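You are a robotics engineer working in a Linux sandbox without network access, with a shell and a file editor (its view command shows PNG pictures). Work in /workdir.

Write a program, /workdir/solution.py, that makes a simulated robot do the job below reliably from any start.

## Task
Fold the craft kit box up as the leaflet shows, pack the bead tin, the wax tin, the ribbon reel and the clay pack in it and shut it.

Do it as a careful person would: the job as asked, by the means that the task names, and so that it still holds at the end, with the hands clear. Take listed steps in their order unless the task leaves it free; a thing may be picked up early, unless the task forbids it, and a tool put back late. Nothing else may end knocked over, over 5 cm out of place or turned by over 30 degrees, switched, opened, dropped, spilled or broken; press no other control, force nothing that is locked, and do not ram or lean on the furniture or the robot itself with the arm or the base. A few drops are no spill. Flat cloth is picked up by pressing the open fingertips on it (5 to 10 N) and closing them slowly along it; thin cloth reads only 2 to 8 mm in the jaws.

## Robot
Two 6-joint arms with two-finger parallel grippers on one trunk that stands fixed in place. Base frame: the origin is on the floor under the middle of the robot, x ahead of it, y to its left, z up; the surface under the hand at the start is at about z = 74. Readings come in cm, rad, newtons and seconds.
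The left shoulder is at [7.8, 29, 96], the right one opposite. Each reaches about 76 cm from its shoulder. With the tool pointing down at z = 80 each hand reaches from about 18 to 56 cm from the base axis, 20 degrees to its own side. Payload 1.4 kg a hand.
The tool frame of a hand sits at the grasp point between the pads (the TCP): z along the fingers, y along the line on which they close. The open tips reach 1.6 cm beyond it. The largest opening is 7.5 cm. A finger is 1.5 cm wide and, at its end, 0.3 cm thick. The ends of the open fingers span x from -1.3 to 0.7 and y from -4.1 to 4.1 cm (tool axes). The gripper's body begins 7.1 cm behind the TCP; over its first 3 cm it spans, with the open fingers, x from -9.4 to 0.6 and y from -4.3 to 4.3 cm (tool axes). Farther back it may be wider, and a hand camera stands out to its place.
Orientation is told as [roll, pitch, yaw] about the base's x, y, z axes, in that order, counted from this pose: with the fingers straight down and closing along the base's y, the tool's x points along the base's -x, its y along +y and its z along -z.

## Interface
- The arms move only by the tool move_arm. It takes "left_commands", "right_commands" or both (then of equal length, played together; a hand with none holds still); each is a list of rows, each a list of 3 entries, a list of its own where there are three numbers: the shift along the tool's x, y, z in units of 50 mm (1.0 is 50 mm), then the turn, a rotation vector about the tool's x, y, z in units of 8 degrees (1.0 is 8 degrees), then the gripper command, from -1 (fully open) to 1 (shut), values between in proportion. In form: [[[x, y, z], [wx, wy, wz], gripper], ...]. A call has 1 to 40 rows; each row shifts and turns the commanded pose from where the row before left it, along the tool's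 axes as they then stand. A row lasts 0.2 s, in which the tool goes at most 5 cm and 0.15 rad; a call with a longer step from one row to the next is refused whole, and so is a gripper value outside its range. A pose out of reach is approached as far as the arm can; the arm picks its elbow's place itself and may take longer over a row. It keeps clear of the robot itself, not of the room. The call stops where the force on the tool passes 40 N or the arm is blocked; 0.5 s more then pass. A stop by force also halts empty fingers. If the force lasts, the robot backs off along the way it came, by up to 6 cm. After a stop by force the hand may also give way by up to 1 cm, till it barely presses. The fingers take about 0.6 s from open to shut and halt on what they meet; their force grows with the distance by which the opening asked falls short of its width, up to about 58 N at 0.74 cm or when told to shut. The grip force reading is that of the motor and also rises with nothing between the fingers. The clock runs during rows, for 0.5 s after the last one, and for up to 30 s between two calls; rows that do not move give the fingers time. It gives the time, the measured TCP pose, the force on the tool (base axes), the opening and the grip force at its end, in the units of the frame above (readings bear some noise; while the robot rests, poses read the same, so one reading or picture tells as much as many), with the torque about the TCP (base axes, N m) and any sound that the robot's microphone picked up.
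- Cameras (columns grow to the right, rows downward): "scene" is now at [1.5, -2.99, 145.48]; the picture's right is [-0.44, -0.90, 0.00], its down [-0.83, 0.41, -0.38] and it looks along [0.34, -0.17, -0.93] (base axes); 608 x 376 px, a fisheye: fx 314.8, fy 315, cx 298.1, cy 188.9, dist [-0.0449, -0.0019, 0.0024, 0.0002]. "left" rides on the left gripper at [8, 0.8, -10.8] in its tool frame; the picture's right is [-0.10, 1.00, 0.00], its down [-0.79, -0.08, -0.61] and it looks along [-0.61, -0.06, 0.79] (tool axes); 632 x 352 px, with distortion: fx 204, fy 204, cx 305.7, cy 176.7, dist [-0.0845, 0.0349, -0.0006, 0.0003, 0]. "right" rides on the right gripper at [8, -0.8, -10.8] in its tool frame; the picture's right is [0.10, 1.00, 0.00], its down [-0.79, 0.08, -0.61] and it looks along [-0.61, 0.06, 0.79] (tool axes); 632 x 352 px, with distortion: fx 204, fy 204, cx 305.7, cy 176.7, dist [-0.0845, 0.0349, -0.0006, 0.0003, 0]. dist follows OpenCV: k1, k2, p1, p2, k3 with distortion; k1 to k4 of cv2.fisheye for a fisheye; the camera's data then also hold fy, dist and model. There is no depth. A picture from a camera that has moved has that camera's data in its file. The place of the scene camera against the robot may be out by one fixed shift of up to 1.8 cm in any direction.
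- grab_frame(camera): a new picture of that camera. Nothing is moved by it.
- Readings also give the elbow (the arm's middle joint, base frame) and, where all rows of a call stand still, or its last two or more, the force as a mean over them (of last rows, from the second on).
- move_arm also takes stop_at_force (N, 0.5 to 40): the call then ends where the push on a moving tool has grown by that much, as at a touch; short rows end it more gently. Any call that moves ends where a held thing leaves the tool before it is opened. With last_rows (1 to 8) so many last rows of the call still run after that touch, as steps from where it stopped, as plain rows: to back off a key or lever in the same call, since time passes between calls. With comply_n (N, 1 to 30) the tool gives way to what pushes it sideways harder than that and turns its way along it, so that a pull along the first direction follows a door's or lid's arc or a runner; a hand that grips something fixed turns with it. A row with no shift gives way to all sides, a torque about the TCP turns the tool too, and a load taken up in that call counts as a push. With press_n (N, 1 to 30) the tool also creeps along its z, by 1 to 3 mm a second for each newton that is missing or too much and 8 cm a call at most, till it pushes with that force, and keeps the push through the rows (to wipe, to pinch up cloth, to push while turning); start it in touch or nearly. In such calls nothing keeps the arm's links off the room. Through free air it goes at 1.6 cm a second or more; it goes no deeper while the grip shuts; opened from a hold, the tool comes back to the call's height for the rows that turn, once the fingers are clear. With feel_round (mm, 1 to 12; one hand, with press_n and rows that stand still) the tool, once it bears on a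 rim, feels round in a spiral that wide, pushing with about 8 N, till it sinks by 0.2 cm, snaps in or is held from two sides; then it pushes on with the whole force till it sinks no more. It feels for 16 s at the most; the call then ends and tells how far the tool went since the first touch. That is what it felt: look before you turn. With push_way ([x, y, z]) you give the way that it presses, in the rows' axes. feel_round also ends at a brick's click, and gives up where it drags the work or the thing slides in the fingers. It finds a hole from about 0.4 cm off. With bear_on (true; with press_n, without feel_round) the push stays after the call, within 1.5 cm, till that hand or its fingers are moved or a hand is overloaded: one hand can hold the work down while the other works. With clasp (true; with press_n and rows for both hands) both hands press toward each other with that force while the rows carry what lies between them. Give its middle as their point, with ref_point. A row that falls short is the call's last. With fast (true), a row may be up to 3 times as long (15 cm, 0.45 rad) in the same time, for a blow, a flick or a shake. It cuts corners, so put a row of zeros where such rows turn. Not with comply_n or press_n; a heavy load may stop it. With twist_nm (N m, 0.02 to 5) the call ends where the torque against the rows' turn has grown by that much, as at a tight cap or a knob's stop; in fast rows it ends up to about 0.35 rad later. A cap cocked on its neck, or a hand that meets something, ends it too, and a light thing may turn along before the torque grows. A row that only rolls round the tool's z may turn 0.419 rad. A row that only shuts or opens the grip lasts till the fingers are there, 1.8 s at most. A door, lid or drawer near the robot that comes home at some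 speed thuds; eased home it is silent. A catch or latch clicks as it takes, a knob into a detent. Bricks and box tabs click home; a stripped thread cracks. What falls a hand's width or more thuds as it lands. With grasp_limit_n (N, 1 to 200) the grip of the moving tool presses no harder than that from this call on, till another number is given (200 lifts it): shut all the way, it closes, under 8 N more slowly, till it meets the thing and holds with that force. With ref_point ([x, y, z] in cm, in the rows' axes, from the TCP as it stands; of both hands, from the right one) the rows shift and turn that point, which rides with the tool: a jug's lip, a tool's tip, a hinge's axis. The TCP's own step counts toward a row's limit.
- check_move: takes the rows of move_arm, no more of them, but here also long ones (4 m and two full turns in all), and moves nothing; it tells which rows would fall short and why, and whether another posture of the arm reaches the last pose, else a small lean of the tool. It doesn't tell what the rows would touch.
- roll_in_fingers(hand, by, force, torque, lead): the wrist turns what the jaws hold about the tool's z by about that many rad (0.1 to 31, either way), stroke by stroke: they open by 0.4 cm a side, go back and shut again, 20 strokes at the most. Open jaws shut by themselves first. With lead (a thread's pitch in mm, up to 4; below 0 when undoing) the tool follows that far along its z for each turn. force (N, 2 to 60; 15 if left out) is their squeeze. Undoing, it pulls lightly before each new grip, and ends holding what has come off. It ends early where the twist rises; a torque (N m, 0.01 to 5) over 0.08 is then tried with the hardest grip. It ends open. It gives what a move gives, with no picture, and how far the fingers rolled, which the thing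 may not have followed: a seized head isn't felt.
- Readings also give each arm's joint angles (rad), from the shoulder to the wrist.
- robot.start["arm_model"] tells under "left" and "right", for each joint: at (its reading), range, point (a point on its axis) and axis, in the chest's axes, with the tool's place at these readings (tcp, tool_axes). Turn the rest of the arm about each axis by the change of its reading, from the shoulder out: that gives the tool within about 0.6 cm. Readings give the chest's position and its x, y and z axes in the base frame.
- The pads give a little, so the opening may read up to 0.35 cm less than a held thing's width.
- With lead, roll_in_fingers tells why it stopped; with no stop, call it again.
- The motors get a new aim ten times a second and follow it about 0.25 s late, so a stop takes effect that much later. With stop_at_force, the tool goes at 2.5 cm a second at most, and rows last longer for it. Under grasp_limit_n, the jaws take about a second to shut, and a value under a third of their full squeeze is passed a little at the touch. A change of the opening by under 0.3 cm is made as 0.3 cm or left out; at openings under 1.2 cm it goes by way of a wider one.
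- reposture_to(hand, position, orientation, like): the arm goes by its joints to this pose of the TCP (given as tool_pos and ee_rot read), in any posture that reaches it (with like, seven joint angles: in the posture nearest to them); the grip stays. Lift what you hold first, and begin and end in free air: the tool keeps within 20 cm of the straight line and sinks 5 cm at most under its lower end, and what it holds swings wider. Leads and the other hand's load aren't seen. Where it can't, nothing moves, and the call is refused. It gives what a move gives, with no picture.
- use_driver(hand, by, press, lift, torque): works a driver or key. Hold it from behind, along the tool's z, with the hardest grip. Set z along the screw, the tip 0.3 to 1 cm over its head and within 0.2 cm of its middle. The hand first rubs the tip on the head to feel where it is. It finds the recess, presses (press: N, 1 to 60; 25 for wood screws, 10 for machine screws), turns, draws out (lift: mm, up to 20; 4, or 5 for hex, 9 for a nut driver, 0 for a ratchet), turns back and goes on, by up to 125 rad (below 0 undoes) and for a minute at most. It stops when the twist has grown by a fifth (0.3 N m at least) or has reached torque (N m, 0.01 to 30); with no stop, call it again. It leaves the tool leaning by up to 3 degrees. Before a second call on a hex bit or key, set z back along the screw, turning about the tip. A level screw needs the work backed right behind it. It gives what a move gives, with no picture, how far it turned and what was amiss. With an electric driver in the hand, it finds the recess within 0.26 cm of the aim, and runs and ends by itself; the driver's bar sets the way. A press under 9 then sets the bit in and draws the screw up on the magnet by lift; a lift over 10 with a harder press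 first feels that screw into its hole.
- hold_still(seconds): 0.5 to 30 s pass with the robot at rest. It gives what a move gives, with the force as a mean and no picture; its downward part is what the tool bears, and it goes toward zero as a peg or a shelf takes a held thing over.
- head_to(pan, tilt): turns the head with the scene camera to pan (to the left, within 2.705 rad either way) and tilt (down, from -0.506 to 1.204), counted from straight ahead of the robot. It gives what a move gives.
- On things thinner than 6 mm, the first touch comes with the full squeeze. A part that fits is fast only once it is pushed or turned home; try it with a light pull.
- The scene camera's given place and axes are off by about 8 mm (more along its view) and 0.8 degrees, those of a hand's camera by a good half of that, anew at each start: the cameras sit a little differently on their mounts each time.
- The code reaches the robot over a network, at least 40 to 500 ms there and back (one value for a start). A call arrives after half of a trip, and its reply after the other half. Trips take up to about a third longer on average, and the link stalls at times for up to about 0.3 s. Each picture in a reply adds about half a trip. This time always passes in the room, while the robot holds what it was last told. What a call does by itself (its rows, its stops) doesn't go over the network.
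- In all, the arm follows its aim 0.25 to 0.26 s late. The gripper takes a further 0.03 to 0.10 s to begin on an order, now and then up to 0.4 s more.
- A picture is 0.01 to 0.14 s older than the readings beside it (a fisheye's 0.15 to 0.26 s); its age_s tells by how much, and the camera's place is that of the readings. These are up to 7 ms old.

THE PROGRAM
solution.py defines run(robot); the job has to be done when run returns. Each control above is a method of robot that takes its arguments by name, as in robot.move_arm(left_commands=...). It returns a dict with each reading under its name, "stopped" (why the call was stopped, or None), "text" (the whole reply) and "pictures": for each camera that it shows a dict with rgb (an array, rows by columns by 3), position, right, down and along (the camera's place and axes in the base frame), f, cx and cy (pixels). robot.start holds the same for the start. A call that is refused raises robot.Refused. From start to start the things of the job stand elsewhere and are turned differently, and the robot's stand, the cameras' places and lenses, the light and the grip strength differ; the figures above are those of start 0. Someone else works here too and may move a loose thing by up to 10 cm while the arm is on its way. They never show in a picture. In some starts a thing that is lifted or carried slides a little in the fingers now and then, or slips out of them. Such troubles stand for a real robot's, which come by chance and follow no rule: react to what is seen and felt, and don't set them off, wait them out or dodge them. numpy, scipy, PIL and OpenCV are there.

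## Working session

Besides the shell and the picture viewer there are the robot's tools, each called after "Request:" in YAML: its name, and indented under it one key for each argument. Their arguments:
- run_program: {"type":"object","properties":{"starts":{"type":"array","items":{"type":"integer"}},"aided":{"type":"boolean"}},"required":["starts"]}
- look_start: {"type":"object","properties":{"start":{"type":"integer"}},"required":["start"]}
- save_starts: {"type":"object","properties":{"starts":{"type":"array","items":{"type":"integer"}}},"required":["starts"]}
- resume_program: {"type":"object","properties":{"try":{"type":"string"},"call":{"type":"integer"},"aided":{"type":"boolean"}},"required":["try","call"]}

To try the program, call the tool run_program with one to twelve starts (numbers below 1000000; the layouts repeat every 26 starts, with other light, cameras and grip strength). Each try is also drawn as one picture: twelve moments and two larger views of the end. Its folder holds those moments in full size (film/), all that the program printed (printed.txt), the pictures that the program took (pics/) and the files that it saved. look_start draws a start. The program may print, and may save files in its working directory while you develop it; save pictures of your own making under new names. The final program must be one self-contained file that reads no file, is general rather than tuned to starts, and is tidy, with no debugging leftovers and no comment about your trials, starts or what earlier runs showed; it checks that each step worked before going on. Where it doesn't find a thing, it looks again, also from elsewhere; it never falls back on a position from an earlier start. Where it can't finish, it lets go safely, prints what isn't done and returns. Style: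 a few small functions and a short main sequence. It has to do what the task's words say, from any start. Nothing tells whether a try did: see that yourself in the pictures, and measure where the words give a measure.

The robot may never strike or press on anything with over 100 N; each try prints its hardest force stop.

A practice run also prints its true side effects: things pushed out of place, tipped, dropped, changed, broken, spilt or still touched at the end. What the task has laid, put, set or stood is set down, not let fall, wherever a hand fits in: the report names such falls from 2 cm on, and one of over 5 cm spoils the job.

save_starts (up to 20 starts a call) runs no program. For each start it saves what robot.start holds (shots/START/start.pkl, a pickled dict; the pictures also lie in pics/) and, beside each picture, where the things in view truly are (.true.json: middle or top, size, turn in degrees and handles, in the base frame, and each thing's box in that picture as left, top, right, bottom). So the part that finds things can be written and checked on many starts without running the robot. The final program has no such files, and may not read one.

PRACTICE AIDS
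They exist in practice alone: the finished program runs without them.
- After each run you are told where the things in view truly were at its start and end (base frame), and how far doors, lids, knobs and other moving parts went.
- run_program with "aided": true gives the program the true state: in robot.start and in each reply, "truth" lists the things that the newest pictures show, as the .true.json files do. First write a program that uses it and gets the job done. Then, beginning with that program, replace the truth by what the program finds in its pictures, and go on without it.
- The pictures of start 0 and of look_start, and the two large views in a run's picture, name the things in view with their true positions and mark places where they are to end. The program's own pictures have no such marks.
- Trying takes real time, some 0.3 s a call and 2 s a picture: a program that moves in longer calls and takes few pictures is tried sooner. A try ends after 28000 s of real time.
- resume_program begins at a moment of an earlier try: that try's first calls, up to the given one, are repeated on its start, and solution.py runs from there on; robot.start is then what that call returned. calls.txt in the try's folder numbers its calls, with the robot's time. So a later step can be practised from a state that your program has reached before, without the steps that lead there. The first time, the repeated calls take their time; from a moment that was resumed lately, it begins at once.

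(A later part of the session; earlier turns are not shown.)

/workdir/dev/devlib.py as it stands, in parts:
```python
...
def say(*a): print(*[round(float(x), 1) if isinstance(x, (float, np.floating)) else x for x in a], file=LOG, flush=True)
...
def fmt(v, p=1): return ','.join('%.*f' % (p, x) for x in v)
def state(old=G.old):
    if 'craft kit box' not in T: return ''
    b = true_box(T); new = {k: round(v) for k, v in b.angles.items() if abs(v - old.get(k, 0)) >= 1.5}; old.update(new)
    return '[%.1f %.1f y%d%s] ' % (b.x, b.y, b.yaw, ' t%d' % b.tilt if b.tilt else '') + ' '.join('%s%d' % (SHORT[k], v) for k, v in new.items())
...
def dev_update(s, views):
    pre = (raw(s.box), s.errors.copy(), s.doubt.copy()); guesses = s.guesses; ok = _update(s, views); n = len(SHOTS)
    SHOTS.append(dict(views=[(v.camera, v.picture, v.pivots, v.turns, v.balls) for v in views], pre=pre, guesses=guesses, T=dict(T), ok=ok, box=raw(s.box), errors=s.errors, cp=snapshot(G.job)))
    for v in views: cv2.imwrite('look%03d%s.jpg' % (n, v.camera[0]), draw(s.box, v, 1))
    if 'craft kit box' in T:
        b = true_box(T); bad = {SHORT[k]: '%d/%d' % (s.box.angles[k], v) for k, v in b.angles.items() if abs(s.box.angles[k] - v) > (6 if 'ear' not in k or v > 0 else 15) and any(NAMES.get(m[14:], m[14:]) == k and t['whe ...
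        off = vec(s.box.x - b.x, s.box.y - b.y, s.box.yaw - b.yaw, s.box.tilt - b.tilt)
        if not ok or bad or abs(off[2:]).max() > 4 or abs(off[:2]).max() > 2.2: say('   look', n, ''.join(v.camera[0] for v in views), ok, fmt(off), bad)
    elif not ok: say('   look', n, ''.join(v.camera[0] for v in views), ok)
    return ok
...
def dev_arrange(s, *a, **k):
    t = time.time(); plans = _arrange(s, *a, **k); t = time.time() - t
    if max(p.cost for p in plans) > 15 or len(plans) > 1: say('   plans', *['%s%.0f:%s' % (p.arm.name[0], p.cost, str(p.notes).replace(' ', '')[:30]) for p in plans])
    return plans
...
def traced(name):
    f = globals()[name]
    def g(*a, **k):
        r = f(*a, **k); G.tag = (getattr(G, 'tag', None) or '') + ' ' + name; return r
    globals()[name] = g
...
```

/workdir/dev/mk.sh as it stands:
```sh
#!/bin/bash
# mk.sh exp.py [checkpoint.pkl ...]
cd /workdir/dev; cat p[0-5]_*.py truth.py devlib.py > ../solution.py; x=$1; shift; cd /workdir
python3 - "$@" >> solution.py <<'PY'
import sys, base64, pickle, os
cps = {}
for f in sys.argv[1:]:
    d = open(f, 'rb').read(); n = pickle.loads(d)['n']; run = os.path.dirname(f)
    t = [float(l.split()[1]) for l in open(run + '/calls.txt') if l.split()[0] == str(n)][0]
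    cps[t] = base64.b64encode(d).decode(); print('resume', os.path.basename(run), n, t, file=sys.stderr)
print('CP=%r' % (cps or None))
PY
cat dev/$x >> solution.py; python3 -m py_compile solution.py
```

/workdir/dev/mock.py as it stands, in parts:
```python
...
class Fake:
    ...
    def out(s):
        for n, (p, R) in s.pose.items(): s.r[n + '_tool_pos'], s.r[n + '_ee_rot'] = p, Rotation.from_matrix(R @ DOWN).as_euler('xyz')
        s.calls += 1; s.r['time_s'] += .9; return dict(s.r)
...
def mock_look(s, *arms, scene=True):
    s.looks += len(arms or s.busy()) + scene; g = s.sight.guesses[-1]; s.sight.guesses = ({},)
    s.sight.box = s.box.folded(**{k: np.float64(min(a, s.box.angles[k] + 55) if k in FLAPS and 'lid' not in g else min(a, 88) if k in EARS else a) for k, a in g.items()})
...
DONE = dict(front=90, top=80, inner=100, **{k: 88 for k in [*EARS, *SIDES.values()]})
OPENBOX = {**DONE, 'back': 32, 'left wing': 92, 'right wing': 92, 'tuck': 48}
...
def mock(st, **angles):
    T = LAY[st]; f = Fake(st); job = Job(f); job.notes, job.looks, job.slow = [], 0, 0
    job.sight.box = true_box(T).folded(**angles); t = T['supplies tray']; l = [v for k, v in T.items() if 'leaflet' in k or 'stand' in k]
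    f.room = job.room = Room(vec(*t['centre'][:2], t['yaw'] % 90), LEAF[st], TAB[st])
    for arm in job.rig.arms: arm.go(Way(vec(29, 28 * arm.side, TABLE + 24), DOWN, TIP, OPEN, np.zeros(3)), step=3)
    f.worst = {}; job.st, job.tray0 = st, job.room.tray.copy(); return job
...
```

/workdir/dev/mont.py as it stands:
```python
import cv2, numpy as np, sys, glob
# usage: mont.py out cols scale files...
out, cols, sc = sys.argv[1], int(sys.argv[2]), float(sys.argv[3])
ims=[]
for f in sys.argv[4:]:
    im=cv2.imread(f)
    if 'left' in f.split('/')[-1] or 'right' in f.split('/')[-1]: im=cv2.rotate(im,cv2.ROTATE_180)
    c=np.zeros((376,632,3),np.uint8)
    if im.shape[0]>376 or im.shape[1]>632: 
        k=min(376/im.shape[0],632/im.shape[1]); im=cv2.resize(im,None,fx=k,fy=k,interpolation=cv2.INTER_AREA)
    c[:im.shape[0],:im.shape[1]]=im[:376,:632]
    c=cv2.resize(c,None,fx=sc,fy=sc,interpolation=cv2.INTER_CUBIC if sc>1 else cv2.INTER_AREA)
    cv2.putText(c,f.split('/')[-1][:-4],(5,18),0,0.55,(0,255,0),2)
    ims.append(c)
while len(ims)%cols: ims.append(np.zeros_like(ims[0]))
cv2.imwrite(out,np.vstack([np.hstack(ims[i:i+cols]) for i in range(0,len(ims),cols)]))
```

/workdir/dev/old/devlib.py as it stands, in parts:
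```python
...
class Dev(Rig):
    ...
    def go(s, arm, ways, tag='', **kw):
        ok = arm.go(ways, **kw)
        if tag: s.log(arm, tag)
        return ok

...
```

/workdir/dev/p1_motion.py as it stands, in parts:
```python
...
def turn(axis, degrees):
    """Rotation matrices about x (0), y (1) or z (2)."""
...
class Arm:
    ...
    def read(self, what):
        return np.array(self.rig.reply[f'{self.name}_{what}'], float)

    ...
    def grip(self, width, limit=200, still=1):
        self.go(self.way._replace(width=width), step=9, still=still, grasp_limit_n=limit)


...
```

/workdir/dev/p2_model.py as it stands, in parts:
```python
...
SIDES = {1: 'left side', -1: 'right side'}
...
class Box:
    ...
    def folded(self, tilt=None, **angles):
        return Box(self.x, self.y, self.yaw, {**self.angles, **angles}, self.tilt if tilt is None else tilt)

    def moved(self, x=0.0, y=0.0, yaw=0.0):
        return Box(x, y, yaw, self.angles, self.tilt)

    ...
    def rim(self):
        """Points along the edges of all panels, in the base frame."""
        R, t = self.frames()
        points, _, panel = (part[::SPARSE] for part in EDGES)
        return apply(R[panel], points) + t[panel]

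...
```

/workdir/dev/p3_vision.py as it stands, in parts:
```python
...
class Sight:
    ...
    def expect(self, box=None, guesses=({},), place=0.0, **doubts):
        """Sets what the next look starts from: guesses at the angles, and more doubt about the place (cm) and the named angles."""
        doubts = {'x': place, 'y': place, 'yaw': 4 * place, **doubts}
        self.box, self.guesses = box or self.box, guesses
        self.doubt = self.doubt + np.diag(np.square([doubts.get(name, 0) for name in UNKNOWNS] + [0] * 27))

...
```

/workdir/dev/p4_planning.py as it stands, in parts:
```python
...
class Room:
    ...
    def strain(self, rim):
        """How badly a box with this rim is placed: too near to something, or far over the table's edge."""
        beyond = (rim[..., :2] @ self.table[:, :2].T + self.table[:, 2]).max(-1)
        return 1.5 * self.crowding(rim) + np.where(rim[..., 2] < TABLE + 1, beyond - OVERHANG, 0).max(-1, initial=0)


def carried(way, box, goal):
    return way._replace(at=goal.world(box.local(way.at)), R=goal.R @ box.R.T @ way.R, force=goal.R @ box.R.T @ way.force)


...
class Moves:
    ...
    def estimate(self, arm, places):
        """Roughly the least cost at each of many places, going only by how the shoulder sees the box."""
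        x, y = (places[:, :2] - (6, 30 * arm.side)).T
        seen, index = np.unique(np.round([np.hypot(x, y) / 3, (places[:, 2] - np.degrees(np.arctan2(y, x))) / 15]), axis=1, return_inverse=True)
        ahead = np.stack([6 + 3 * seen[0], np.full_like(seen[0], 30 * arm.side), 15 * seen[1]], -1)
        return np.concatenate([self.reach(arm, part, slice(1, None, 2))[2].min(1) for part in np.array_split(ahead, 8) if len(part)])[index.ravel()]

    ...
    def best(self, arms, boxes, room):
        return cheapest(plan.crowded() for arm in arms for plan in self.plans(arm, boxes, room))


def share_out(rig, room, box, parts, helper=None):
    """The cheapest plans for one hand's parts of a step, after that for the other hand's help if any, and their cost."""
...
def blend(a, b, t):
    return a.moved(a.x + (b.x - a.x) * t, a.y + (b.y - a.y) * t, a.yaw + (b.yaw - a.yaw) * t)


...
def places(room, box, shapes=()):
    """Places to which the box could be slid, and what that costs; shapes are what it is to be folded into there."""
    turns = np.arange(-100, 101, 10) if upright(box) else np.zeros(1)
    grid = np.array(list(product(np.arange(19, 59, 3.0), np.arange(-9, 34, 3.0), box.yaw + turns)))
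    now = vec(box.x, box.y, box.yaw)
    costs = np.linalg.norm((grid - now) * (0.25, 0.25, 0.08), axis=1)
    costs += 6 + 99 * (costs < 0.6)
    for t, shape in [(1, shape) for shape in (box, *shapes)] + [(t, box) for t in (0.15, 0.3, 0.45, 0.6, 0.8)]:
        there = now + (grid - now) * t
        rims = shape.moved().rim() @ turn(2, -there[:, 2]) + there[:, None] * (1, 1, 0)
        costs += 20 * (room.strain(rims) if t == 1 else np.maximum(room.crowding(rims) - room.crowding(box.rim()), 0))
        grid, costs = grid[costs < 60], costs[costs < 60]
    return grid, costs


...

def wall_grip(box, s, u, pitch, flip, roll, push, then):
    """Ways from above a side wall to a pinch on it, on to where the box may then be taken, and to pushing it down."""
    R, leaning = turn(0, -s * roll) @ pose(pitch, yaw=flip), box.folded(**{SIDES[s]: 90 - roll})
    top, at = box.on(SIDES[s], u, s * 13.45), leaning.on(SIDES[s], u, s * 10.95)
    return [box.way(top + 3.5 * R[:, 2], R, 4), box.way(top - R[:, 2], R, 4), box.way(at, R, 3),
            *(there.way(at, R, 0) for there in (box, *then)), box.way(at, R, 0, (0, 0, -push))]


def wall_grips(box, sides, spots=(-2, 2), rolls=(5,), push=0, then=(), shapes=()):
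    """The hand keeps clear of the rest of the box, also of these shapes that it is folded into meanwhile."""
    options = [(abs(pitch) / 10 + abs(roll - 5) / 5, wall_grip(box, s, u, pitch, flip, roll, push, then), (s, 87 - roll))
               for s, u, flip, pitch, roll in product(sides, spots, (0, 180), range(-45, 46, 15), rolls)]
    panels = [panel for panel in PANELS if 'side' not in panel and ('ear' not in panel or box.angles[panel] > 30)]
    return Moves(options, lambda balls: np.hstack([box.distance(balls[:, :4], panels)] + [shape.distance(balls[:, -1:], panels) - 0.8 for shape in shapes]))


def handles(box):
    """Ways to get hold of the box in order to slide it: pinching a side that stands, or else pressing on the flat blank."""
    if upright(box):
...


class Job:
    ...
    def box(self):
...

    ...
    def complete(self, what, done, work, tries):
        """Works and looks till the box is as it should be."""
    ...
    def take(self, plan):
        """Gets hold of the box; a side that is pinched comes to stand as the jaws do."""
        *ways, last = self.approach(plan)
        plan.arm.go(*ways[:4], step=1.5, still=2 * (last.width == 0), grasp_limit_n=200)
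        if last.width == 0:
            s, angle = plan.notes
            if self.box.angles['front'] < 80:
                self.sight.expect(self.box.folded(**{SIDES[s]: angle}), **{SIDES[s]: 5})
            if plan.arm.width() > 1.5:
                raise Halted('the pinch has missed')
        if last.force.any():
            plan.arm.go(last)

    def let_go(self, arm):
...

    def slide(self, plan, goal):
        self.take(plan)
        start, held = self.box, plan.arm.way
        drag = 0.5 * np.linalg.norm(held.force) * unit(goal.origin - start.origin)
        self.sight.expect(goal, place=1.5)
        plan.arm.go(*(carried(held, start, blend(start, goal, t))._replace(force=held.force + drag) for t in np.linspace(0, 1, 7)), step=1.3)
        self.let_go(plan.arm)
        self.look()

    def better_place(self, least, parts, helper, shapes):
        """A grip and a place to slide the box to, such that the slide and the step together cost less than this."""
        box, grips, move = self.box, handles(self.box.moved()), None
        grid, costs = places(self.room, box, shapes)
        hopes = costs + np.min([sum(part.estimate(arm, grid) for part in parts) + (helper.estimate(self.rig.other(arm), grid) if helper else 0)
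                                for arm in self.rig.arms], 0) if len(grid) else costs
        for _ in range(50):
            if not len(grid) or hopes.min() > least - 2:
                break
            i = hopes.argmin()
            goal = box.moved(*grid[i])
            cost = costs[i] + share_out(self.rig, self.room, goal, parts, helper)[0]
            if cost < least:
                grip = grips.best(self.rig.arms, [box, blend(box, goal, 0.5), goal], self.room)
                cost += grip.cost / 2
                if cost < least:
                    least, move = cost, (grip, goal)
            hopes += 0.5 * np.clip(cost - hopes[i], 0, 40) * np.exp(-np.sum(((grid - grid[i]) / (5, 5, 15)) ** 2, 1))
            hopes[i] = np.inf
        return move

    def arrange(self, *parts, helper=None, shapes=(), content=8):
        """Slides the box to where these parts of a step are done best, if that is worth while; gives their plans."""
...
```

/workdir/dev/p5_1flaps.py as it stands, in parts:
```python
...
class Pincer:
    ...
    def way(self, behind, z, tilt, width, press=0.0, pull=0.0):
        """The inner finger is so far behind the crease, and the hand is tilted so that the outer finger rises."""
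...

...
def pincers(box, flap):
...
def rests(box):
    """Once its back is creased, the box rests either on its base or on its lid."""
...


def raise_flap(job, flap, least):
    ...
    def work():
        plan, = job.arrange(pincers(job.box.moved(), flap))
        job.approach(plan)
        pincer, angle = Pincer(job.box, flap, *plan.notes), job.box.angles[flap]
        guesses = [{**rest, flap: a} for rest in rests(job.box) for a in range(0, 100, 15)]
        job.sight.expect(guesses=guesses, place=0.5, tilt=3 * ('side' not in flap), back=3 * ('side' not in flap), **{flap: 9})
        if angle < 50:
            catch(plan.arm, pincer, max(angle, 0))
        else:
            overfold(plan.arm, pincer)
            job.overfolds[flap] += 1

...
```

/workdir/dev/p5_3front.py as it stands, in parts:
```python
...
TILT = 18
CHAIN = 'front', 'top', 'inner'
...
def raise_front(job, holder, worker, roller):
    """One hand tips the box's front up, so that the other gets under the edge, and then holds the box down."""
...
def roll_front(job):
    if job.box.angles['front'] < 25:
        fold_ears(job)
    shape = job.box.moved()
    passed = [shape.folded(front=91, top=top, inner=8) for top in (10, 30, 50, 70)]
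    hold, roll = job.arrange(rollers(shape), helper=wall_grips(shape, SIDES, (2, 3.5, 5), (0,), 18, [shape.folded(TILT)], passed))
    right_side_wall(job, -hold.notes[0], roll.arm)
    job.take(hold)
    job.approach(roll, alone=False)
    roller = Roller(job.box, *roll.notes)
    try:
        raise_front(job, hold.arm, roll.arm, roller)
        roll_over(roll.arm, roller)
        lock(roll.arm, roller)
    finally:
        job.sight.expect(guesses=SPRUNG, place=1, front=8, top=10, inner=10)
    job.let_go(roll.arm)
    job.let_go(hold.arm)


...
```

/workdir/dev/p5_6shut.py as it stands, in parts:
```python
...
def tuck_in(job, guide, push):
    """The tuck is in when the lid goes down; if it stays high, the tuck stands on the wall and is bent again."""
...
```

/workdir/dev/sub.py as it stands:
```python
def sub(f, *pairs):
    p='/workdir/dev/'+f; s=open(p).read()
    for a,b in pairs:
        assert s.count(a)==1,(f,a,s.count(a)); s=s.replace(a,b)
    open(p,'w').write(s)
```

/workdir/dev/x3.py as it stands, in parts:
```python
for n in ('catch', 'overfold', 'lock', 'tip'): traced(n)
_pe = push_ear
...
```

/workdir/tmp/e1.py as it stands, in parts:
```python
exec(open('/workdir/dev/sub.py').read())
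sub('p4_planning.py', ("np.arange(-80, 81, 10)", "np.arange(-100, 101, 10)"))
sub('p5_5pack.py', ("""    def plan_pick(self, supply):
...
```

```bash
cd /workdir; cat > tmp/t6.py <<'E'
import sys; sys.argv=sys.argv[:1]
exec(open('/workdir/dev/mock.py').read())
job=mock(23,**DONE); job.sight.box=job.box.moved(46,9,7); room=job.room; print(room.tray,room.leaflet,room.wall)
shape=job.box.moved(); tilts=(10, 20, 30, 45, 60, 75, 88, 64, 40)
part=wall_grips(shape, SIDES, (-3, 0, 3), (0,), then=[shape.folded(tilt, back=0) for tilt in tilts])
grid,costs=places(room,job.box); print(len(grid))
est=np.min([part.estimate(a,grid) for a in job.rig.arms],0)
for i in np.argsort(est+costs)[:25]:
    g=job.box.moved(*grid[i]); c,p=share_out(job.rig,room,g,[part]); grip=handles(shape).best(job.rig.arms,[job.box,blend(job.box,g,.5),g],room)
    print(grid[i],round(costs[i]),round(est[i]),round(c),p[0].arm.name,round(grip.cost))
E
python3 tmp/t6.py; ls shots/23/pics; python3 dev/mont.py tmp/a.png 2 1 shots/23/pics/*scene.png runs/056_start23/look000s.jpg
```

```text
[ 37.9 -15.8  16. ] [ 50.9  48.6 -10. ] -39
162
[28.  6.  7.] 11 6 1231 left 40
[28.  3. 17.] 13 6 1175 left 48
[ 31.  15. -23.] 29 6 1299 right 10
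[ 52.   6. -63.] 24 14 1144 right 15
[ 31.  18. -23.] 11 27 1326 right 35
[ 40.  12. -33.] 16 27 1242 right 0
[28.  6. 17.] 40 6 1172 left 48
[28.  9.  7.] 20 27 1217 left 40
[31.  3. 17.] 22 25 1228 left 15
[ 46.  12. -53.] 41 14 1162 right 2
[ 28.  18. -23.] 29 27 1264 right 23
[ 52.   9. -63.] 12 46 1160 right 3
[ 28.  21. -33.] 49 14 1217 right 43
[31.  6. 17.] 47 25 1217 left 14
[25. 12. -3.] 43 30 1202 left 49
[ 43.   9. -43.] 51 27 1134 right 2
[ 37.  15. -33.] 54 27 1232 right 7
[ 31.  18. -33.] 55 27 160 right 26
[ 55.   6. -73.] 37 46 1179 right 13
[34.  6. 17.] 57 25 1313 left 3
[28.  9. -3.] 57 27 1318 left 22
[ 55.   6. -63.] 44 46 1207 right 3
[ 46.  15. -53.] 46 46 1170 right 2
[ 40.  15. -33.] 10 102 1260 right 2
[ 46.  12. -43.] 10 102 1222 right 2
000_left.json
000_left.png
000_left.true.json
000_right.json
000_right.png
000_right.true.json
000_scene.json
000_scene.png
000_scene.true.json
```

View /workdir/tmp/a.png

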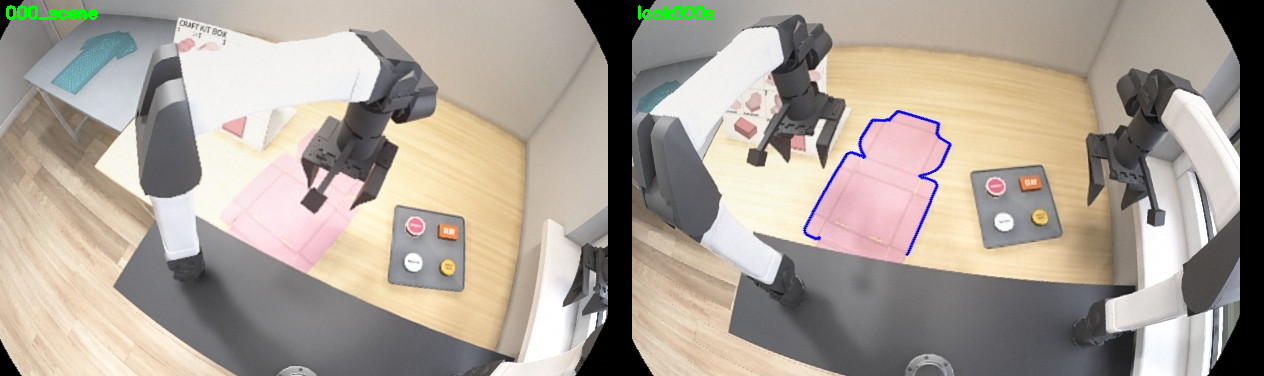

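```bash
cd /workdir; cat > tmp/t6.py <<'E'
import sys; sys.argv=sys.argv[:1]
exec(open('/workdir/dev/mock.py').read())
for st,p in ((23,(46,9,7)),(12,(40,9,-41)),(19,(43,12,28)),(21,(37,9,68))):
  job=mock(st,**DONE); job.sight.box=job.box.moved(*p); room=job.room
  shape=job.box.moved(); grid,costs=places(room,job.box)
  for top in (88,80,72,65):
    tilts=top*np.array((.12, .25, .4, .55, .7, .85, 1, .72, .45))
    part=wall_grips(shape, SIDES, (-3, 0, 3), (0,), then=[shape.folded(tilt, back=0) for tilt in tilts])
    est=np.min([part.estimate(a,grid) for a in job.rig.arms],0); out=[]
    for i in np.argsort(est+costs)[:40]:
        g=job.box.moved(*grid[i]); c,p=share_out(job.rig,room,g,[part]); out.append((round(c+costs[i]),round(c),grid[i].tolist(),p[0].arm.name))
    print(st,top,sorted(out)[:3])
E
python3 tmp/t6.py
```

```text
23 88 [(215, 160, [31.0, 18.0, -33.0], 'right'), (1167, 1144, [52.0, 6.0, -63.0], 'right'), (1167, 1156, [49.0, 9.0, -53.0], 'right')]
23 80 [(137, 86, [43.0, 9.0, -43.0], 'right'), (146, 134, [28.0, 3.0, 17.0], 'left'), (172, 132, [28.0, 6.0, 17.0], 'left')]
23 72 [(47, 30, [43.0, 12.0, -43.0], 'right'), (128, 111, [40.0, 12.0, -33.0], 'right'), (128, 118, [40.0, 15.0, -33.0], 'right')]
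23 65 [(35, 18, [43.0, 12.0, -43.0], 'right'), (50, 26, [52.0, 6.0, -63.0], 'right'), (71, 55, [40.0, 12.0, -33.0], 'right')]
12 88 [(46, 37, [40.0, 12.0, -51.0], 'right'), (69, 55, [40.0, 15.0, -51.0], 'right'), (118, 111, [37.0, 12.0, -41.0], 'right')]
12 80 [(37, 27, [40.0, 12.0, -51.0], 'right'), (38, 31, [43.0, 12.0, -51.0], 'right'), (39, 31, [37.0, 15.0, -51.0], 'right')]
12 72 [(14, 4, [40.0, 12.0, -51.0], 'right'), (19, 11, [37.0, 15.0, -51.0], 'right'), (22, 15, [43.0, 12.0, -51.0], 'right')]
12 65 [(9, 1, [37.0, 15.0, -51.0], 'right'), (9, 1, [46.0, 12.0, -61.0], 'right'), (12, 2, [40.0, 12.0, -51.0], 'right')]
19 88 [(50, 31, [40.0, 6.0, 48.0], 'left'), (62, 42, [37.0, 3.0, 58.0], 'left'), (68, 43, [37.0, 3.0, 78.0], 'left')]
19 80 [(31, 11, [40.0, 6.0, 48.0], 'left'), (32, 7, [37.0, 3.0, 78.0], 'left'), (44, 25, [37.0, 6.0, 58.0], 'left')]
19 72 [(13, 4, [40.0, 6.0, 58.0], 'left'), (18, 5, [37.0, 3.0, 68.0], 'left'), (23, 2, [37.0, 3.0, 58.0], 'left')]
19 65 [(11, 2, [40.0, 6.0, 58.0], 'left'), (15, 2, [37.0, 3.0, 68.0], 'left'), (22, 2, [37.0, 6.0, 58.0], 'left')]
21 88 [(19, 12, [40.0, 12.0, 58.0], 'left'), (27, 19, [40.0, 15.0, 58.0], 'left'), (29, 18, [43.0, 12.0, 58.0], 'left')]
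21 80 [(13, 6, [40.0, 15.0, 58.0], 'left'), (14, 6, [43.0, 15.0, 58.0], 'left'), (19, 11, [40.0, 9.0, 48.0], 'left')]
21 72 [(10, 2, [37.0, 6.0, 58.0], 'left'), (10, 2, [40.0, 12.0, 68.0], 'left'), (11, 4, [37.0, 9.0, 58.0], 'left')]
21 65 [(9, 2, [37.0, 9.0, 58.0], 'left'), (10, 2, [37.0, 6.0, 58.0], 'left'), (10, 2, [37.0, 12.0, 58.0], 'left')]
```

```bash
cd /workdir; cat > tmp/e.py <<'E'
exec(open('/workdir/dev/sub.py').read())
sub('p4_planning.py',
 ('''def wall_grip(box, s, u, pitch, flip, roll, push, then):
    """Ways from above a side wall to a pinch on it, on to where the box may then be taken, and to pushing it down."""''',
  '''def wall_grip(box, s, u, pitch, flip, roll, push, tilts):
    """Ways from above a side wall to a pinch on it, on through the tilts that the box may then be given, and to pushing it down."""'''),
 ("*(there.way(at, R, 0) for there in (box, *then))", "*(box.folded(tilt).way(at, R, 0) for tilt in (box.tilt, *tilts))"),
 ('''push=0, then=(), shapes=()):''', '''push=0, courses=((0, ()),), shapes=()):'''),
 ('''    """The hand keeps clear of the rest of the box, also of these shapes that it is folded into meanwhile."""
    options = [(abs(pitch) / 10 + abs(roll - 5) / 5, wall_grip(box, s, u, pitch, flip, roll, push, then), (s, 87 - roll))
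               for s, u, flip, pitch, roll in product(sides, spots, (0, 180), range(-45, 46, 15), rolls)]''',
  '''    """courses are (cost, tilts); the hand keeps clear of the rest of the box, also of these shapes that it is folded into meanwhile."""
    options = [(cost + abs(pitch) / 10 + abs(roll - 5) / 5, wall_grip(box, s, u, pitch, flip, roll, push, tilts), (s, 87 - roll, tilts))
               for s, u, flip, pitch, roll, (cost, tilts) in product(sides, spots, (0, 180), range(-45, 46, 15), rolls, courses)]'''),
 ("s, angle = plan.notes", "s, angle, _ = plan.notes"))
sub('p5_3front.py', ("18, [shape.folded(TILT)], passed)", "18, [(0, [TILT])], passed)"))
E
python3 tmp/e.py
cat > dev/p5_4back.py <<'E'


# ---------------------------------------------------------------- the back

def tip(job, courses, outcomes):
    """Pinches a side and tips the box about the crease of its back wall, while the lid stays on the table."""
    plan, = job.arrange(wall_grips(job.box.moved(), SIDES, (-3, 0, 3), (0,), courses=courses))
    job.take(plan)
    box, grip = job.box, plan.arm.way
    job.sight.expect(guesses=outcomes, place=1.2, tilt=6, back=6)
    plan.arm.go(*(carried(grip, box, box.folded(tilt))._replace(force=-3 * Z) for tilt in plan.notes[2]))
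    job.let_go(plan.arm)


def crease_back(job):
    """The back is folded to a right angle, or nearly so where the hand has no room for that."""
    courses = [(2 * (88 - top), (10, 20, 30, 45, 60, top - 8, top, 60, top - 48)) for top in (88, 80, 72)]
    outcomes = [dict(tilt=0, back=0), dict(tilt=0, back=28), dict(tilt=32, back=0)]
    job.complete('the back wall is not creased', lambda: job.box.tilt + job.box.angles['back'] > 15, lambda: tip(job, courses, outcomes), 4)


def set_down(job):
    job.complete('the box is not on its base', lambda: job.box.tilt < 8, lambda: tip(job, [(0, (20, 10, 0))], rests(job.box)[::-1]), 4)
E
(python3 dev/mock.py "$(cat tmp/whole.txt)" 23 19 & python3 dev/mock.py "$(cat tmp/whole.txt)" 12 0; wait) | cut -c1-450
python3 - <<'E'
exec(open('/workdir/dev/sub.py').read())
sub('x3.py', ("for n in ('catch', 'overfold', 'lock', 'tip'): traced(n)", "for n in ('catch', 'overfold', 'lock', 'tip', 'seat_tabs'): traced(n)\n_rf, _ti = raise_front, tuck_in\ndef raise_front(job, *a): _rf(job, *a); say(' raised c%d' % G.n, '#%d' % (len(SHOTS) - 1), fmt((job.box.x, job.box.y, job.box.yaw)), fmt([job.box.angles[k] for k in CHAIN], 0), state())\ndef tuck_in(job, *a): say(' swung c%d' % G.n, state()); _ti(job, *a); say(' tucked c%d' % G.n, '#%d' % (len(SHOTS) - 1), fmt((job.box.x, job.box.y, job.box.yaw)), state())"))
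sub('devlib.py', ("s.box.yaw - b.yaw, s.box.tilt", "(s.box.yaw - b.yaw + 180) % 360 - 180, s.box.tilt"), ("str(p.notes).replace(' ', '')[:30]", "str(p.notes).replace(' ', '')[:34]"))
E
bash dev/mk.sh x3.py
```

```text
12 (42,11,9) l23 l23 >l0(40,9,-41) l2 l2 | l0+r13+r4 >l0(34,12,-41) r2+l9+l30 >l0(46,6,-21) l2+r10+r17 >r37(28,6,-11) r37+l27+l4 | >l0(40,9,-41) r6+l27 l0 | >l0(40,12,-51) r36 | >r0(28,18,-21) l4 l4 >r0(28,9,-21) l13 >r0(28,12,-21) l4 >r3(34,-9,59) l2 | l3 | >l7(52,0,49) r2 c:r0/10 r1 b:r2/20 r2 w:r2/20 r10 r:r5/30 | >l0(40,6,-51) >l0(49,0,-81) l6+r16 | c257 t812 p137 cpu56/13 slack(0.0, 'pick') apart(1.34, 'work')
23 (31,20,-13) >l0(43,12,-13) l6 l6 >l0(43,9,-23) l20 l20 | >l0(46,9,-13) l2+r9+r29 l0+r28+r15 >l2(46,12,-3) r2+l15+l24 >l15(31,3,17) r47+l32+l4 | >r15(46,9,7) l2+r36 l0 | >r2(43,9,-43) r42 | >r3(34,18,-23) >l3(28,21,-23) l2 l2 >r0(28,15,-23) l2 l2 >l4(43,-9,67) l26 | l1 | >r3(40,12,-3) r0 b:r2/20 r2 c:r2/20 l0 w:l7/38 l2 r:l2/20 | >l0(40,6,-83) l29+r6 | c254 t796 p137 cpu57/15 slack(0.0, 'work')
19 (48,21,-2) l4 l4 >l0(43,15,8) l2 l2 | >l0(49,15,-12) r2+l14+l4 >l2(55,15,-2) l2+r7+r4 >l2(37,9,28) r0+l13+l4 >l0(34,21,-2) l0+r28+r21 | >l0(43,12,28) l2+r9 l0 | >l0(40,6,58) l36 | >l2(28,24,-22) l2 l2 l2 l2 >l2(31,-3,48) l4 | r4 | >r0(37,12,18) r0 b:r0/10 r0 w:r2/20 r2 r:r2/20 r16 c:r22/38 | >l0(37,15,88) r0+l0 | c244 t746 p131 cpu22/2
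0 (37,16,-8) l2 l2 l2 l2 | >l0(31,15,-18) l0+r9+r9 >l2(31,3,22) r0+l7+l4 >l0(49,18,-18) l2+r11+r7 >l0(52,18,2) r5+l22+l4 | >l0(46,9,32) l1+r4 l0 | >r2(31,6,52) l30 | >l2(28,12,-8) l4 l4 >r2(31,21,-28) l4 l4 >l3(31,-6,52) l2 | r4 | >r0(31,6,22) r0 c:r0/10 r1 w:r0/10 r2 r:r2/20 r6 b:r5/30 | >l0(34,3,102) r0+l0 | c248 t764 p131 cpu33/6
```

```bash
cd /workdir; cat > tmp/e.py <<'E'
exec(open('/workdir/dev/sub.py').read())
sub('p5_1flaps.py', ("plan, = job.arrange(pincers(job.box.moved(), flap))", "plan, = job.arrange(pincers(job.box.moved(), flap), shapes=[job.box.folded(0, back=0)] * ('side' not in flap))"))
sub('p5_4back.py', ("courses=courses))", "courses=courses), shapes=[job.box.folded(0)])"))
sub('mock.py', ("g = s.sight.guesses[-1]; s.sight.guesses", "g = s.sight.guesses[-1]; g = {**g, 'tilt': 0, 'back': g['tilt']} if g.get('tilt') else g; s.sight.guesses"))
E
python3 tmp/e.py
(python3 dev/mock.py "$(cat tmp/whole.txt)" 23 19 4 & python3 dev/mock.py "$(cat tmp/whole.txt)" 12 0 22; wait) | cut -c1-450; bash dev/mk.sh x3.py
```

```text
23 (31,20,-13) >l0(43,12,-13) l6 l6 >l0(43,9,-23) l20 l20 | >l0(46,9,-13) l2+r9+r29 l0+r28+r15 >l2(46,12,-3) r2+l15+l24 >l15(31,3,17) r47+l32+l4 | >r15(46,9,7) l2+r36 l0 | >r2(43,12,-43) r62 | >r2(31,18,-23) l50 l50 >r9(31,18,-33) l7 l7 FAILED no place was found where the hands can reach the box | c178 t561 p106 cpu38/10
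12 (42,11,9) l23 l23 >l0(40,9,-41) l2 l2 | l0+r13+r4 >l0(34,12,-41) r2+l9+l30 >l0(46,6,-21) l2+r10+r17 >r37(28,6,-11) r37+l27+l4 | >l0(40,9,-41) r6+l27 l0 | >l0(40,12,-51) r36 | >r2(31,21,-31) l4 l4 >l14(31,12,-41) l17 l17 >l0(31,15,-51) r15 | | >l0(34,12,-41) r0 c:r0/10 r2 b:r0/10 r2 w:r2/20 l2 r:l5/30 | >r2(40,3,-91) l6+r3 | c242 t757 p128 cpu55/11 slack(0.0, 'work') room(-2.29, 'slide', 2, array([41., 27., 86.]))
19 (48,21,-2) l4 l4 >l0(43,15,8) l2 l2 | >l0(49,15,-12) r2+l14+l4 >l2(55,15,-2) l2+r7+r4 >l2(37,9,28) r0+l13+l4 >l0(34,21,-2) l0+r28+r21 | >l0(43,12,28) l2+r9 l0 | >l0(40,6,58) l36 | >l19(37,30,-32) l11 l11 >l0(37,21,-12) l31 l31 >l0(46,24,-112) l4 | | >l0(49,21,-122) l0 b:l5/30 >l1(43,18,-22) r13 w:r2/20 l2 r:l5/30 r23 c:r25/45 | >l0(37,12,-82) l0+r2 | c249 t779 p134 cpu24/2 slack(0.0, 'lay')
0 (37,16,-8) l2 l2 l2 l2 | >l0(31,15,-18) l0+r9+r9 >l2(31,3,22) r0+l7+l4 >l0(49,18,-18) l2+r11+r7 >l0(52,18,2) r5+l22+l4 | >l0(46,9,32) l1+r4 l0 | >r2(31,6,52) l30 | >l2(28,12,2) l4 l4 >l2(31,24,-38) l2 l2 >l0(31,24,-68) r6 | | >l0(34,9,-98) r0 c:r2/20 r0 w:r0/10 r0 r:r2/20 r0 b:r5/30 | l2+r0 | c238 t734 p125 cpu29/7
4 (38,19,0) l2 l2 >l0(40,21,0) l2 l2 | >l0(40,21,-30) r3+l9+l18 >l4(34,30,-50) l2+r24+r7 >l6(31,24,-30) r2+l31+l4 >l0(49,18,10) l0+r16+r6 | l2+r25 l0 | >l8(31,33,-50) l38 | l4 l4 l6 l6 >l0(31,33,-60) l18 | | >l2(34,24,-40) l8 c:l14/20 l0 b:l2/20 l0 w:l0/10 l10 r:l5/30 | >l0(37,15,-90) l2+r2 | c228 t725 p122 cpu31/4 slack(0.0, 'work')
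22 (33,11,5) l4 l4 l4 l4 | >l0(34,9,-15) l0+r9+r4 >r0(34,-3,45) r0+l9+l4 >r2(55,6,-25) l2+r7+r6 >r2(43,9,-25) r2+l8+l12 | >l0(49,3,15) l9+r4 l0 | >l4(31,27,-65) l38 | l3 l3 l7 l7 r20 | | >l1(31,15,-25) r0 c:r2/20 r8 b:r2/20 >l5(28,6,-5) r0 w:r5/30 r5 r:r0/10 | >l5(31,21,-95) l0+r4 | c233 t733 p122 cpu33/9 slack(0.0, 'slide') apart(1.3, 'work')
```

```bash
cd /workdir; cat > tmp/e.py <<'E'
exec(open('/workdir/dev/sub.py').read())
sub('p4_planning.py', ("turns = np.arange(-100, 101, 10) if", "turns = np.arange(-180, 181, 10) if"),
    ("for t in (0.15, 0.3, 0.45, 0.6, 0.8)]", "for t in np.arange(0.1, 0.9, 0.11)]"),
    ("    costs += 6 + 99 * (costs < 0.6)\n", "    costs += 6 + 99 * (costs < 0.6) + np.maximum(np.abs(grid[:, 2] - box.yaw) - 100, 0) / 8\n"),
    ("for t in np.linspace(0, 1, 7)), step=1.3)", "for t in np.linspace(0, 1, 9)), step=1.3)"))
E
python3 tmp/e.py
(python3 dev/mock.py "$(cat tmp/whole.txt)" 23 19 & python3 dev/mock.py "$(cat tmp/whole.txt)" 12 4; wait) | cut -c1-450
```

```text
23 (31,20,-13) >l0(43,12,-13) l6 l6 >l0(43,9,-23) l20 l20 | >l0(46,9,-13) l2+r9+r29 l0+r28+r15 >l2(46,12,-3) r2+l15+l24 >l15(31,3,17) r47+l32+l4 | >r15(46,9,7) l2+r36 l0 | >r2(43,12,-43) r62 | >r2(31,18,-23) l50 l50 >r9(31,18,-33) l7 l7 FAILED no place was found where the hands can reach the box | c178 t566 p106 cpu34/8
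12 (42,11,9) l23 l23 >l0(40,9,-41) l2 l2 | l0+r13+r4 >l0(34,12,-41) r2+l9+l30 >l0(46,6,-21) l2+r10+r17 >r37(28,6,-11) r37+l27+l4 | >l0(40,9,-41) r6+l27 l0 | >l0(40,12,-51) r36 | >r2(31,21,-31) l4 l4 >l14(31,12,-41) l17 l17 >l0(31,15,-51) r15 | | >l0(34,12,-41) r0 c:r0/10 r2 b:r0/10 r2 w:r2/20 l2 r:l5/30 | >r2(40,3,-91) l6+r3 | c242 t759 p128 cpu50/9 slack(0.0, 'work') room(-2.29, 'slide', 2, array([41., 27., 86.]))
19 (48,21,-2) l4 l4 >l0(43,15,8) l2 l2 | >l0(49,15,-12) r2+l14+l4 >l2(55,15,-2) l2+r7+r4 >l2(37,12,28) r2+l12+l4 >l0(34,21,-2) l0+r28+r21 | >l0(43,12,28) l2+r9 l0 | >l0(40,6,58) l36 | >l19(37,30,-32) l11 l11 >l0(37,21,-12) l31 l31 >l0(46,24,-112) l4 | | >l0(49,21,-122) l0 b:l5/30 >l1(37,15,-2) r1 w:r2/20 l2 r:l5/30 r17 c:r22/38 | >l0(37,12,-82) l0+r2 | c249 t779 p134 cpu26/3
4 (38,19,0) l2 l2 >l0(40,21,0) l2 l2 | >l0(40,21,-30) r3+l9+l18 >l4(34,30,-50) l2+r24+r7 >l6(31,24,-30) r2+l31+l4 >l0(49,18,10) l0+r16+r6 | l2+r25 l0 | >l8(31,33,-50) l38 | l4 l4 l6 l6 >l0(31,33,-60) l18 | | >l2(34,24,-40) l8 c:l14/20 l0 b:l2/20 l0 w:l0/10 l10 r:l5/30 | >l0(37,15,-90) l2+r2 | c228 t726 p122 cpu32/4 slack(0.0, 'work')
```

```bash
cd /workdir; cat > tmp/t6.py <<'E'
import sys; sys.argv=sys.argv[:1]
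exec(open('/workdir/dev/mock.py').read())
job=mock(23,**{**OPENBOX,'tuck':0,'back':28}); job.sight.box=job.box.moved(31,18,-33); room=job.room; print(room.table.round(1))
shape=job.box.moved(); part=pincers(shape,'tuck'); flat=shape.folded(back=0)
grid=np.array(list(product(np.arange(19, 59, 3.0), np.arange(-9, 34, 3.0), -33+np.arange(-180,180,10))))
st=lambda sh: room.strain(sh.rim() @ turn(2, -grid[:, 2]) + grid[:, None] * (1, 1, 0))
s=20*(st(shape)+st(flat)); grid,s=grid[s<70],s[s<70]; print(len(grid))
est=np.min([part.estimate(a,grid) for a in job.rig.arms],0); out=[]
for i in np.argsort(est+s)[:150]:
    g=job.box.moved(*grid[i]); c,p=share_out(job.rig,room,g,[part]); out.append((round(c+s[i]),round(c),grid[i].tolist(),p[0].arm.name,p[0].notes))
g2,c2=places(room,job.box,[flat])
for o in sorted(out)[:25]:
    j=np.nonzero(np.abs(g2-o[2]).max(1)<1)[0]; print(o,c2[j].round())
E
python3 tmp/t6.py
```

```text
[[  0.2   1.  -77.7]
 [  1.   -0.1 -73.6]
 [  0.3  -1.  -44.9]
 [ -1.   -0.2  18.6]
 [ -0.2  -1.  -23. ]
 [ -0.8  -0.6   8.3]
 [ -0.6   0.8 -34.1]
 [ -1.   -0.   21. ]]
402
(2, 2, [58.0, 12.0, -163.0], 'left', (0, 1, 10)) [58.]
(6, 6, [58.0, 9.0, -173.0], 'left', (0, 1, 20)) [37.]
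(6, 6, [58.0, 12.0, -173.0], 'left', (2, 1, 20)) []
(8, 8, [58.0, 6.0, -183.0], 'left', (0, 1, 30)) []
(12, 12, [58.0, 9.0, -183.0], 'left', (4, 1, 30)) [41.]
(13, 13, [55.0, 12.0, -173.0], 'left', (-2, 1, 0)) [43.]
(16, 16, [58.0, 12.0, -183.0], 'left', (4, 1, 20)) []
(17, 8, [58.0, 15.0, -173.0], 'left', (4, 1, 20)) []
(19, 19, [55.0, 12.0, -163.0], 'left', (-2, 1, 0)) [42.]
(20, 20, [55.0, 9.0, -173.0], 'left', (-4, 1, 0)) [38.]
(22, 22, [58.0, 6.0, -193.0], 'left', (4, 1, 40)) []
(23, 16, [58.0, 3.0, -193.0], 'left', (4, 1, 40)) []
(23, 23, [55.0, 6.0, -213.0], 'left', (-4, 1, -20)) [51.]
(24, 24, [55.0, 12.0, -183.0], 'left', (-2, 1, 0)) [48.]
(25, 25, [55.0, 9.0, -183.0], 'left', (-2, 1, 0)) [33.]
(29, 29, [55.0, 9.0, -203.0], 'left', (4, -1, -20)) [40.]
(29, 29, [58.0, 12.0, -193.0], 'left', (4, -1, -10)) []
(30, 30, [58.0, 9.0, -193.0], 'left', (4, -1, -20)) [44.]
(32, 25, [55.0, 6.0, -183.0], 'left', (0, 1, 10)) []
(32, 32, [55.0, 9.0, -193.0], 'left', (-4, 1, -10)) [36.]
(36, 36, [52.0, 6.0, -213.0], 'left', (-4, 1, -10)) []
(36, 36, [55.0, 6.0, -203.0], 'left', (-4, 1, -10)) [53.]
(36, 36, [55.0, 12.0, -193.0], 'left', (-4, 1, -20)) [53.]
(39, 39, [55.0, 3.0, -213.0], 'left', (-4, 1, -10)) []
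(43, 43, [52.0, 12.0, -183.0], 'left', (-4, 1, -10)) [40.]
```

```bash
cd /workdir; cat > tmp/e.py <<'E'
exec(open('/workdir/dev/sub.py').read())
sub('p4_planning.py', ('''                grip = grips.best(self.rig.arms, [box, blend(box, goal, 0.5), goal], self.room)
                cost += grip.cost / 2
                if cost < least:
                    least, move = cost, (grip, goal)
''', '''                effort, *first = self.first_slide(grips, goal)
                cost += effort
                if cost < least:
                    least, move = cost, first
'''),
('''    def better_place(self''', '''    def first_slide(self, grips, goal):
        """What it costs to take the box to a place with one grip or else two, and the first grip with the place that it leads to."""
        stops = [blend(self.box, goal, t) for t in (0, 0.25, 0.5, 0.75, 1)]
        grip = grips.best(self.rig.arms, stops[::2], self.room)
        if grip.cost < 60:
            return grip.cost / 2, grip, goal
        first, second = (grips.best(self.rig.arms, part, self.room) for part in (stops[:3], stops[2:]))
        return min((grip.cost / 2, grip, goal), (20 + (first.cost + second.cost) / 2, first, stops[2]), key=lambda option: option[0])

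    def better_place(self'''))
E
python3 tmp/e.py
(python3 dev/mock.py "$(cat tmp/whole.txt)" 23 19 & python3 dev/mock.py "$(cat tmp/whole.txt)" 12 4; wait) | cut -c1-450; bash dev/mk.sh x3.py
```

```text
23 (31,20,-13) >l0(43,12,-13) l6 l6 >l0(43,9,-23) l20 l20 | >l0(46,9,-13) l2+r9+r29 l0+r28+r15 >l2(46,12,-3) r2+l15+l24 >l15(31,3,17) r47+l32+l4 | >r15(46,9,7) l2+r36 l0 | >r2(43,12,-43) r62 | >r2(31,18,-23) l50 l50 >r9(31,18,-33) l7 l7 >l17(44,13,-103) >l20(58,9,-173) l6 | | >l12(52,9,-203) r18 c:r2/20 l0 b:l2/0 l2 w:l7/38 l0 r:l2/20 | >l2(43,9,-223) r6+l4 | c252 t800 p134 cpu45/8 room(-3.93, 'work', 20, array([18.,  6., 87.]))
12 (42,11,9) l23 l23 >l0(40,9,-41) l2 l2 | l0+r13+r4 >l0(34,12,-41) r2+l9+l30 >l0(46,6,-21) l2+r10+r17 >r37(28,6,-11) r37+l27+l4 | >l0(40,9,-41) r6+l27 l0 | >l0(40,12,-51) r36 | >r2(31,21,-31) l4 l4 >l14(31,12,-41) l17 l17 >l0(31,15,-51) r15 | | >l0(34,12,-41) r0 c:r0/10 r2 b:r0/10 r2 w:r2/20 l2 r:l5/30 | >r2(40,3,-91) l6+r3 | c242 t759 p128 cpu48/9 slack(0.0, 'work') room(-2.29, 'slide', 2, array([41., 27., 86.]))
19 (48,21,-2) l4 l4 >l0(43,15,8) l2 l2 | >l0(49,15,-12) r2+l14+l4 >l2(55,15,-2) l2+r7+r4 >l2(37,12,28) r2+l12+l4 >l0(34,21,-2) l0+r28+r21 | >l0(43,12,28) l2+r9 l0 | >l0(40,6,58) l36 | >l19(37,30,-32) l11 l11 >l0(37,21,-12) l31 l31 >l0(46,24,-112) l4 | | >l0(49,21,-122) l0 b:l5/30 >l1(37,15,-2) r1 w:r2/20 l2 r:l5/30 r17 c:r22/38 | >l0(37,12,-82) l0+r2 | c249 t779 p134 cpu28/3
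4 (38,19,0) l2 l2 >l0(40,21,0) l2 l2 | >l0(40,21,-30) r3+l9+l18 >l4(34,30,-50) l2+r24+r7 >l6(31,24,-30) r2+l31+l4 >l0(49,18,10) l0+r16+r6 | l2+r25 l0 | >l8(31,33,-50) l38 | l4 l4 l6 l6 >l0(31,33,-60) l18 | | >l2(34,24,-40) l8 c:l14/20 l0 b:l2/20 l0 w:l0/10 l10 r:l5/30 | >l0(37,15,-90) l2+r2 | c228 t726 p122 cpu35/4 slack(0.0, 'work')
```

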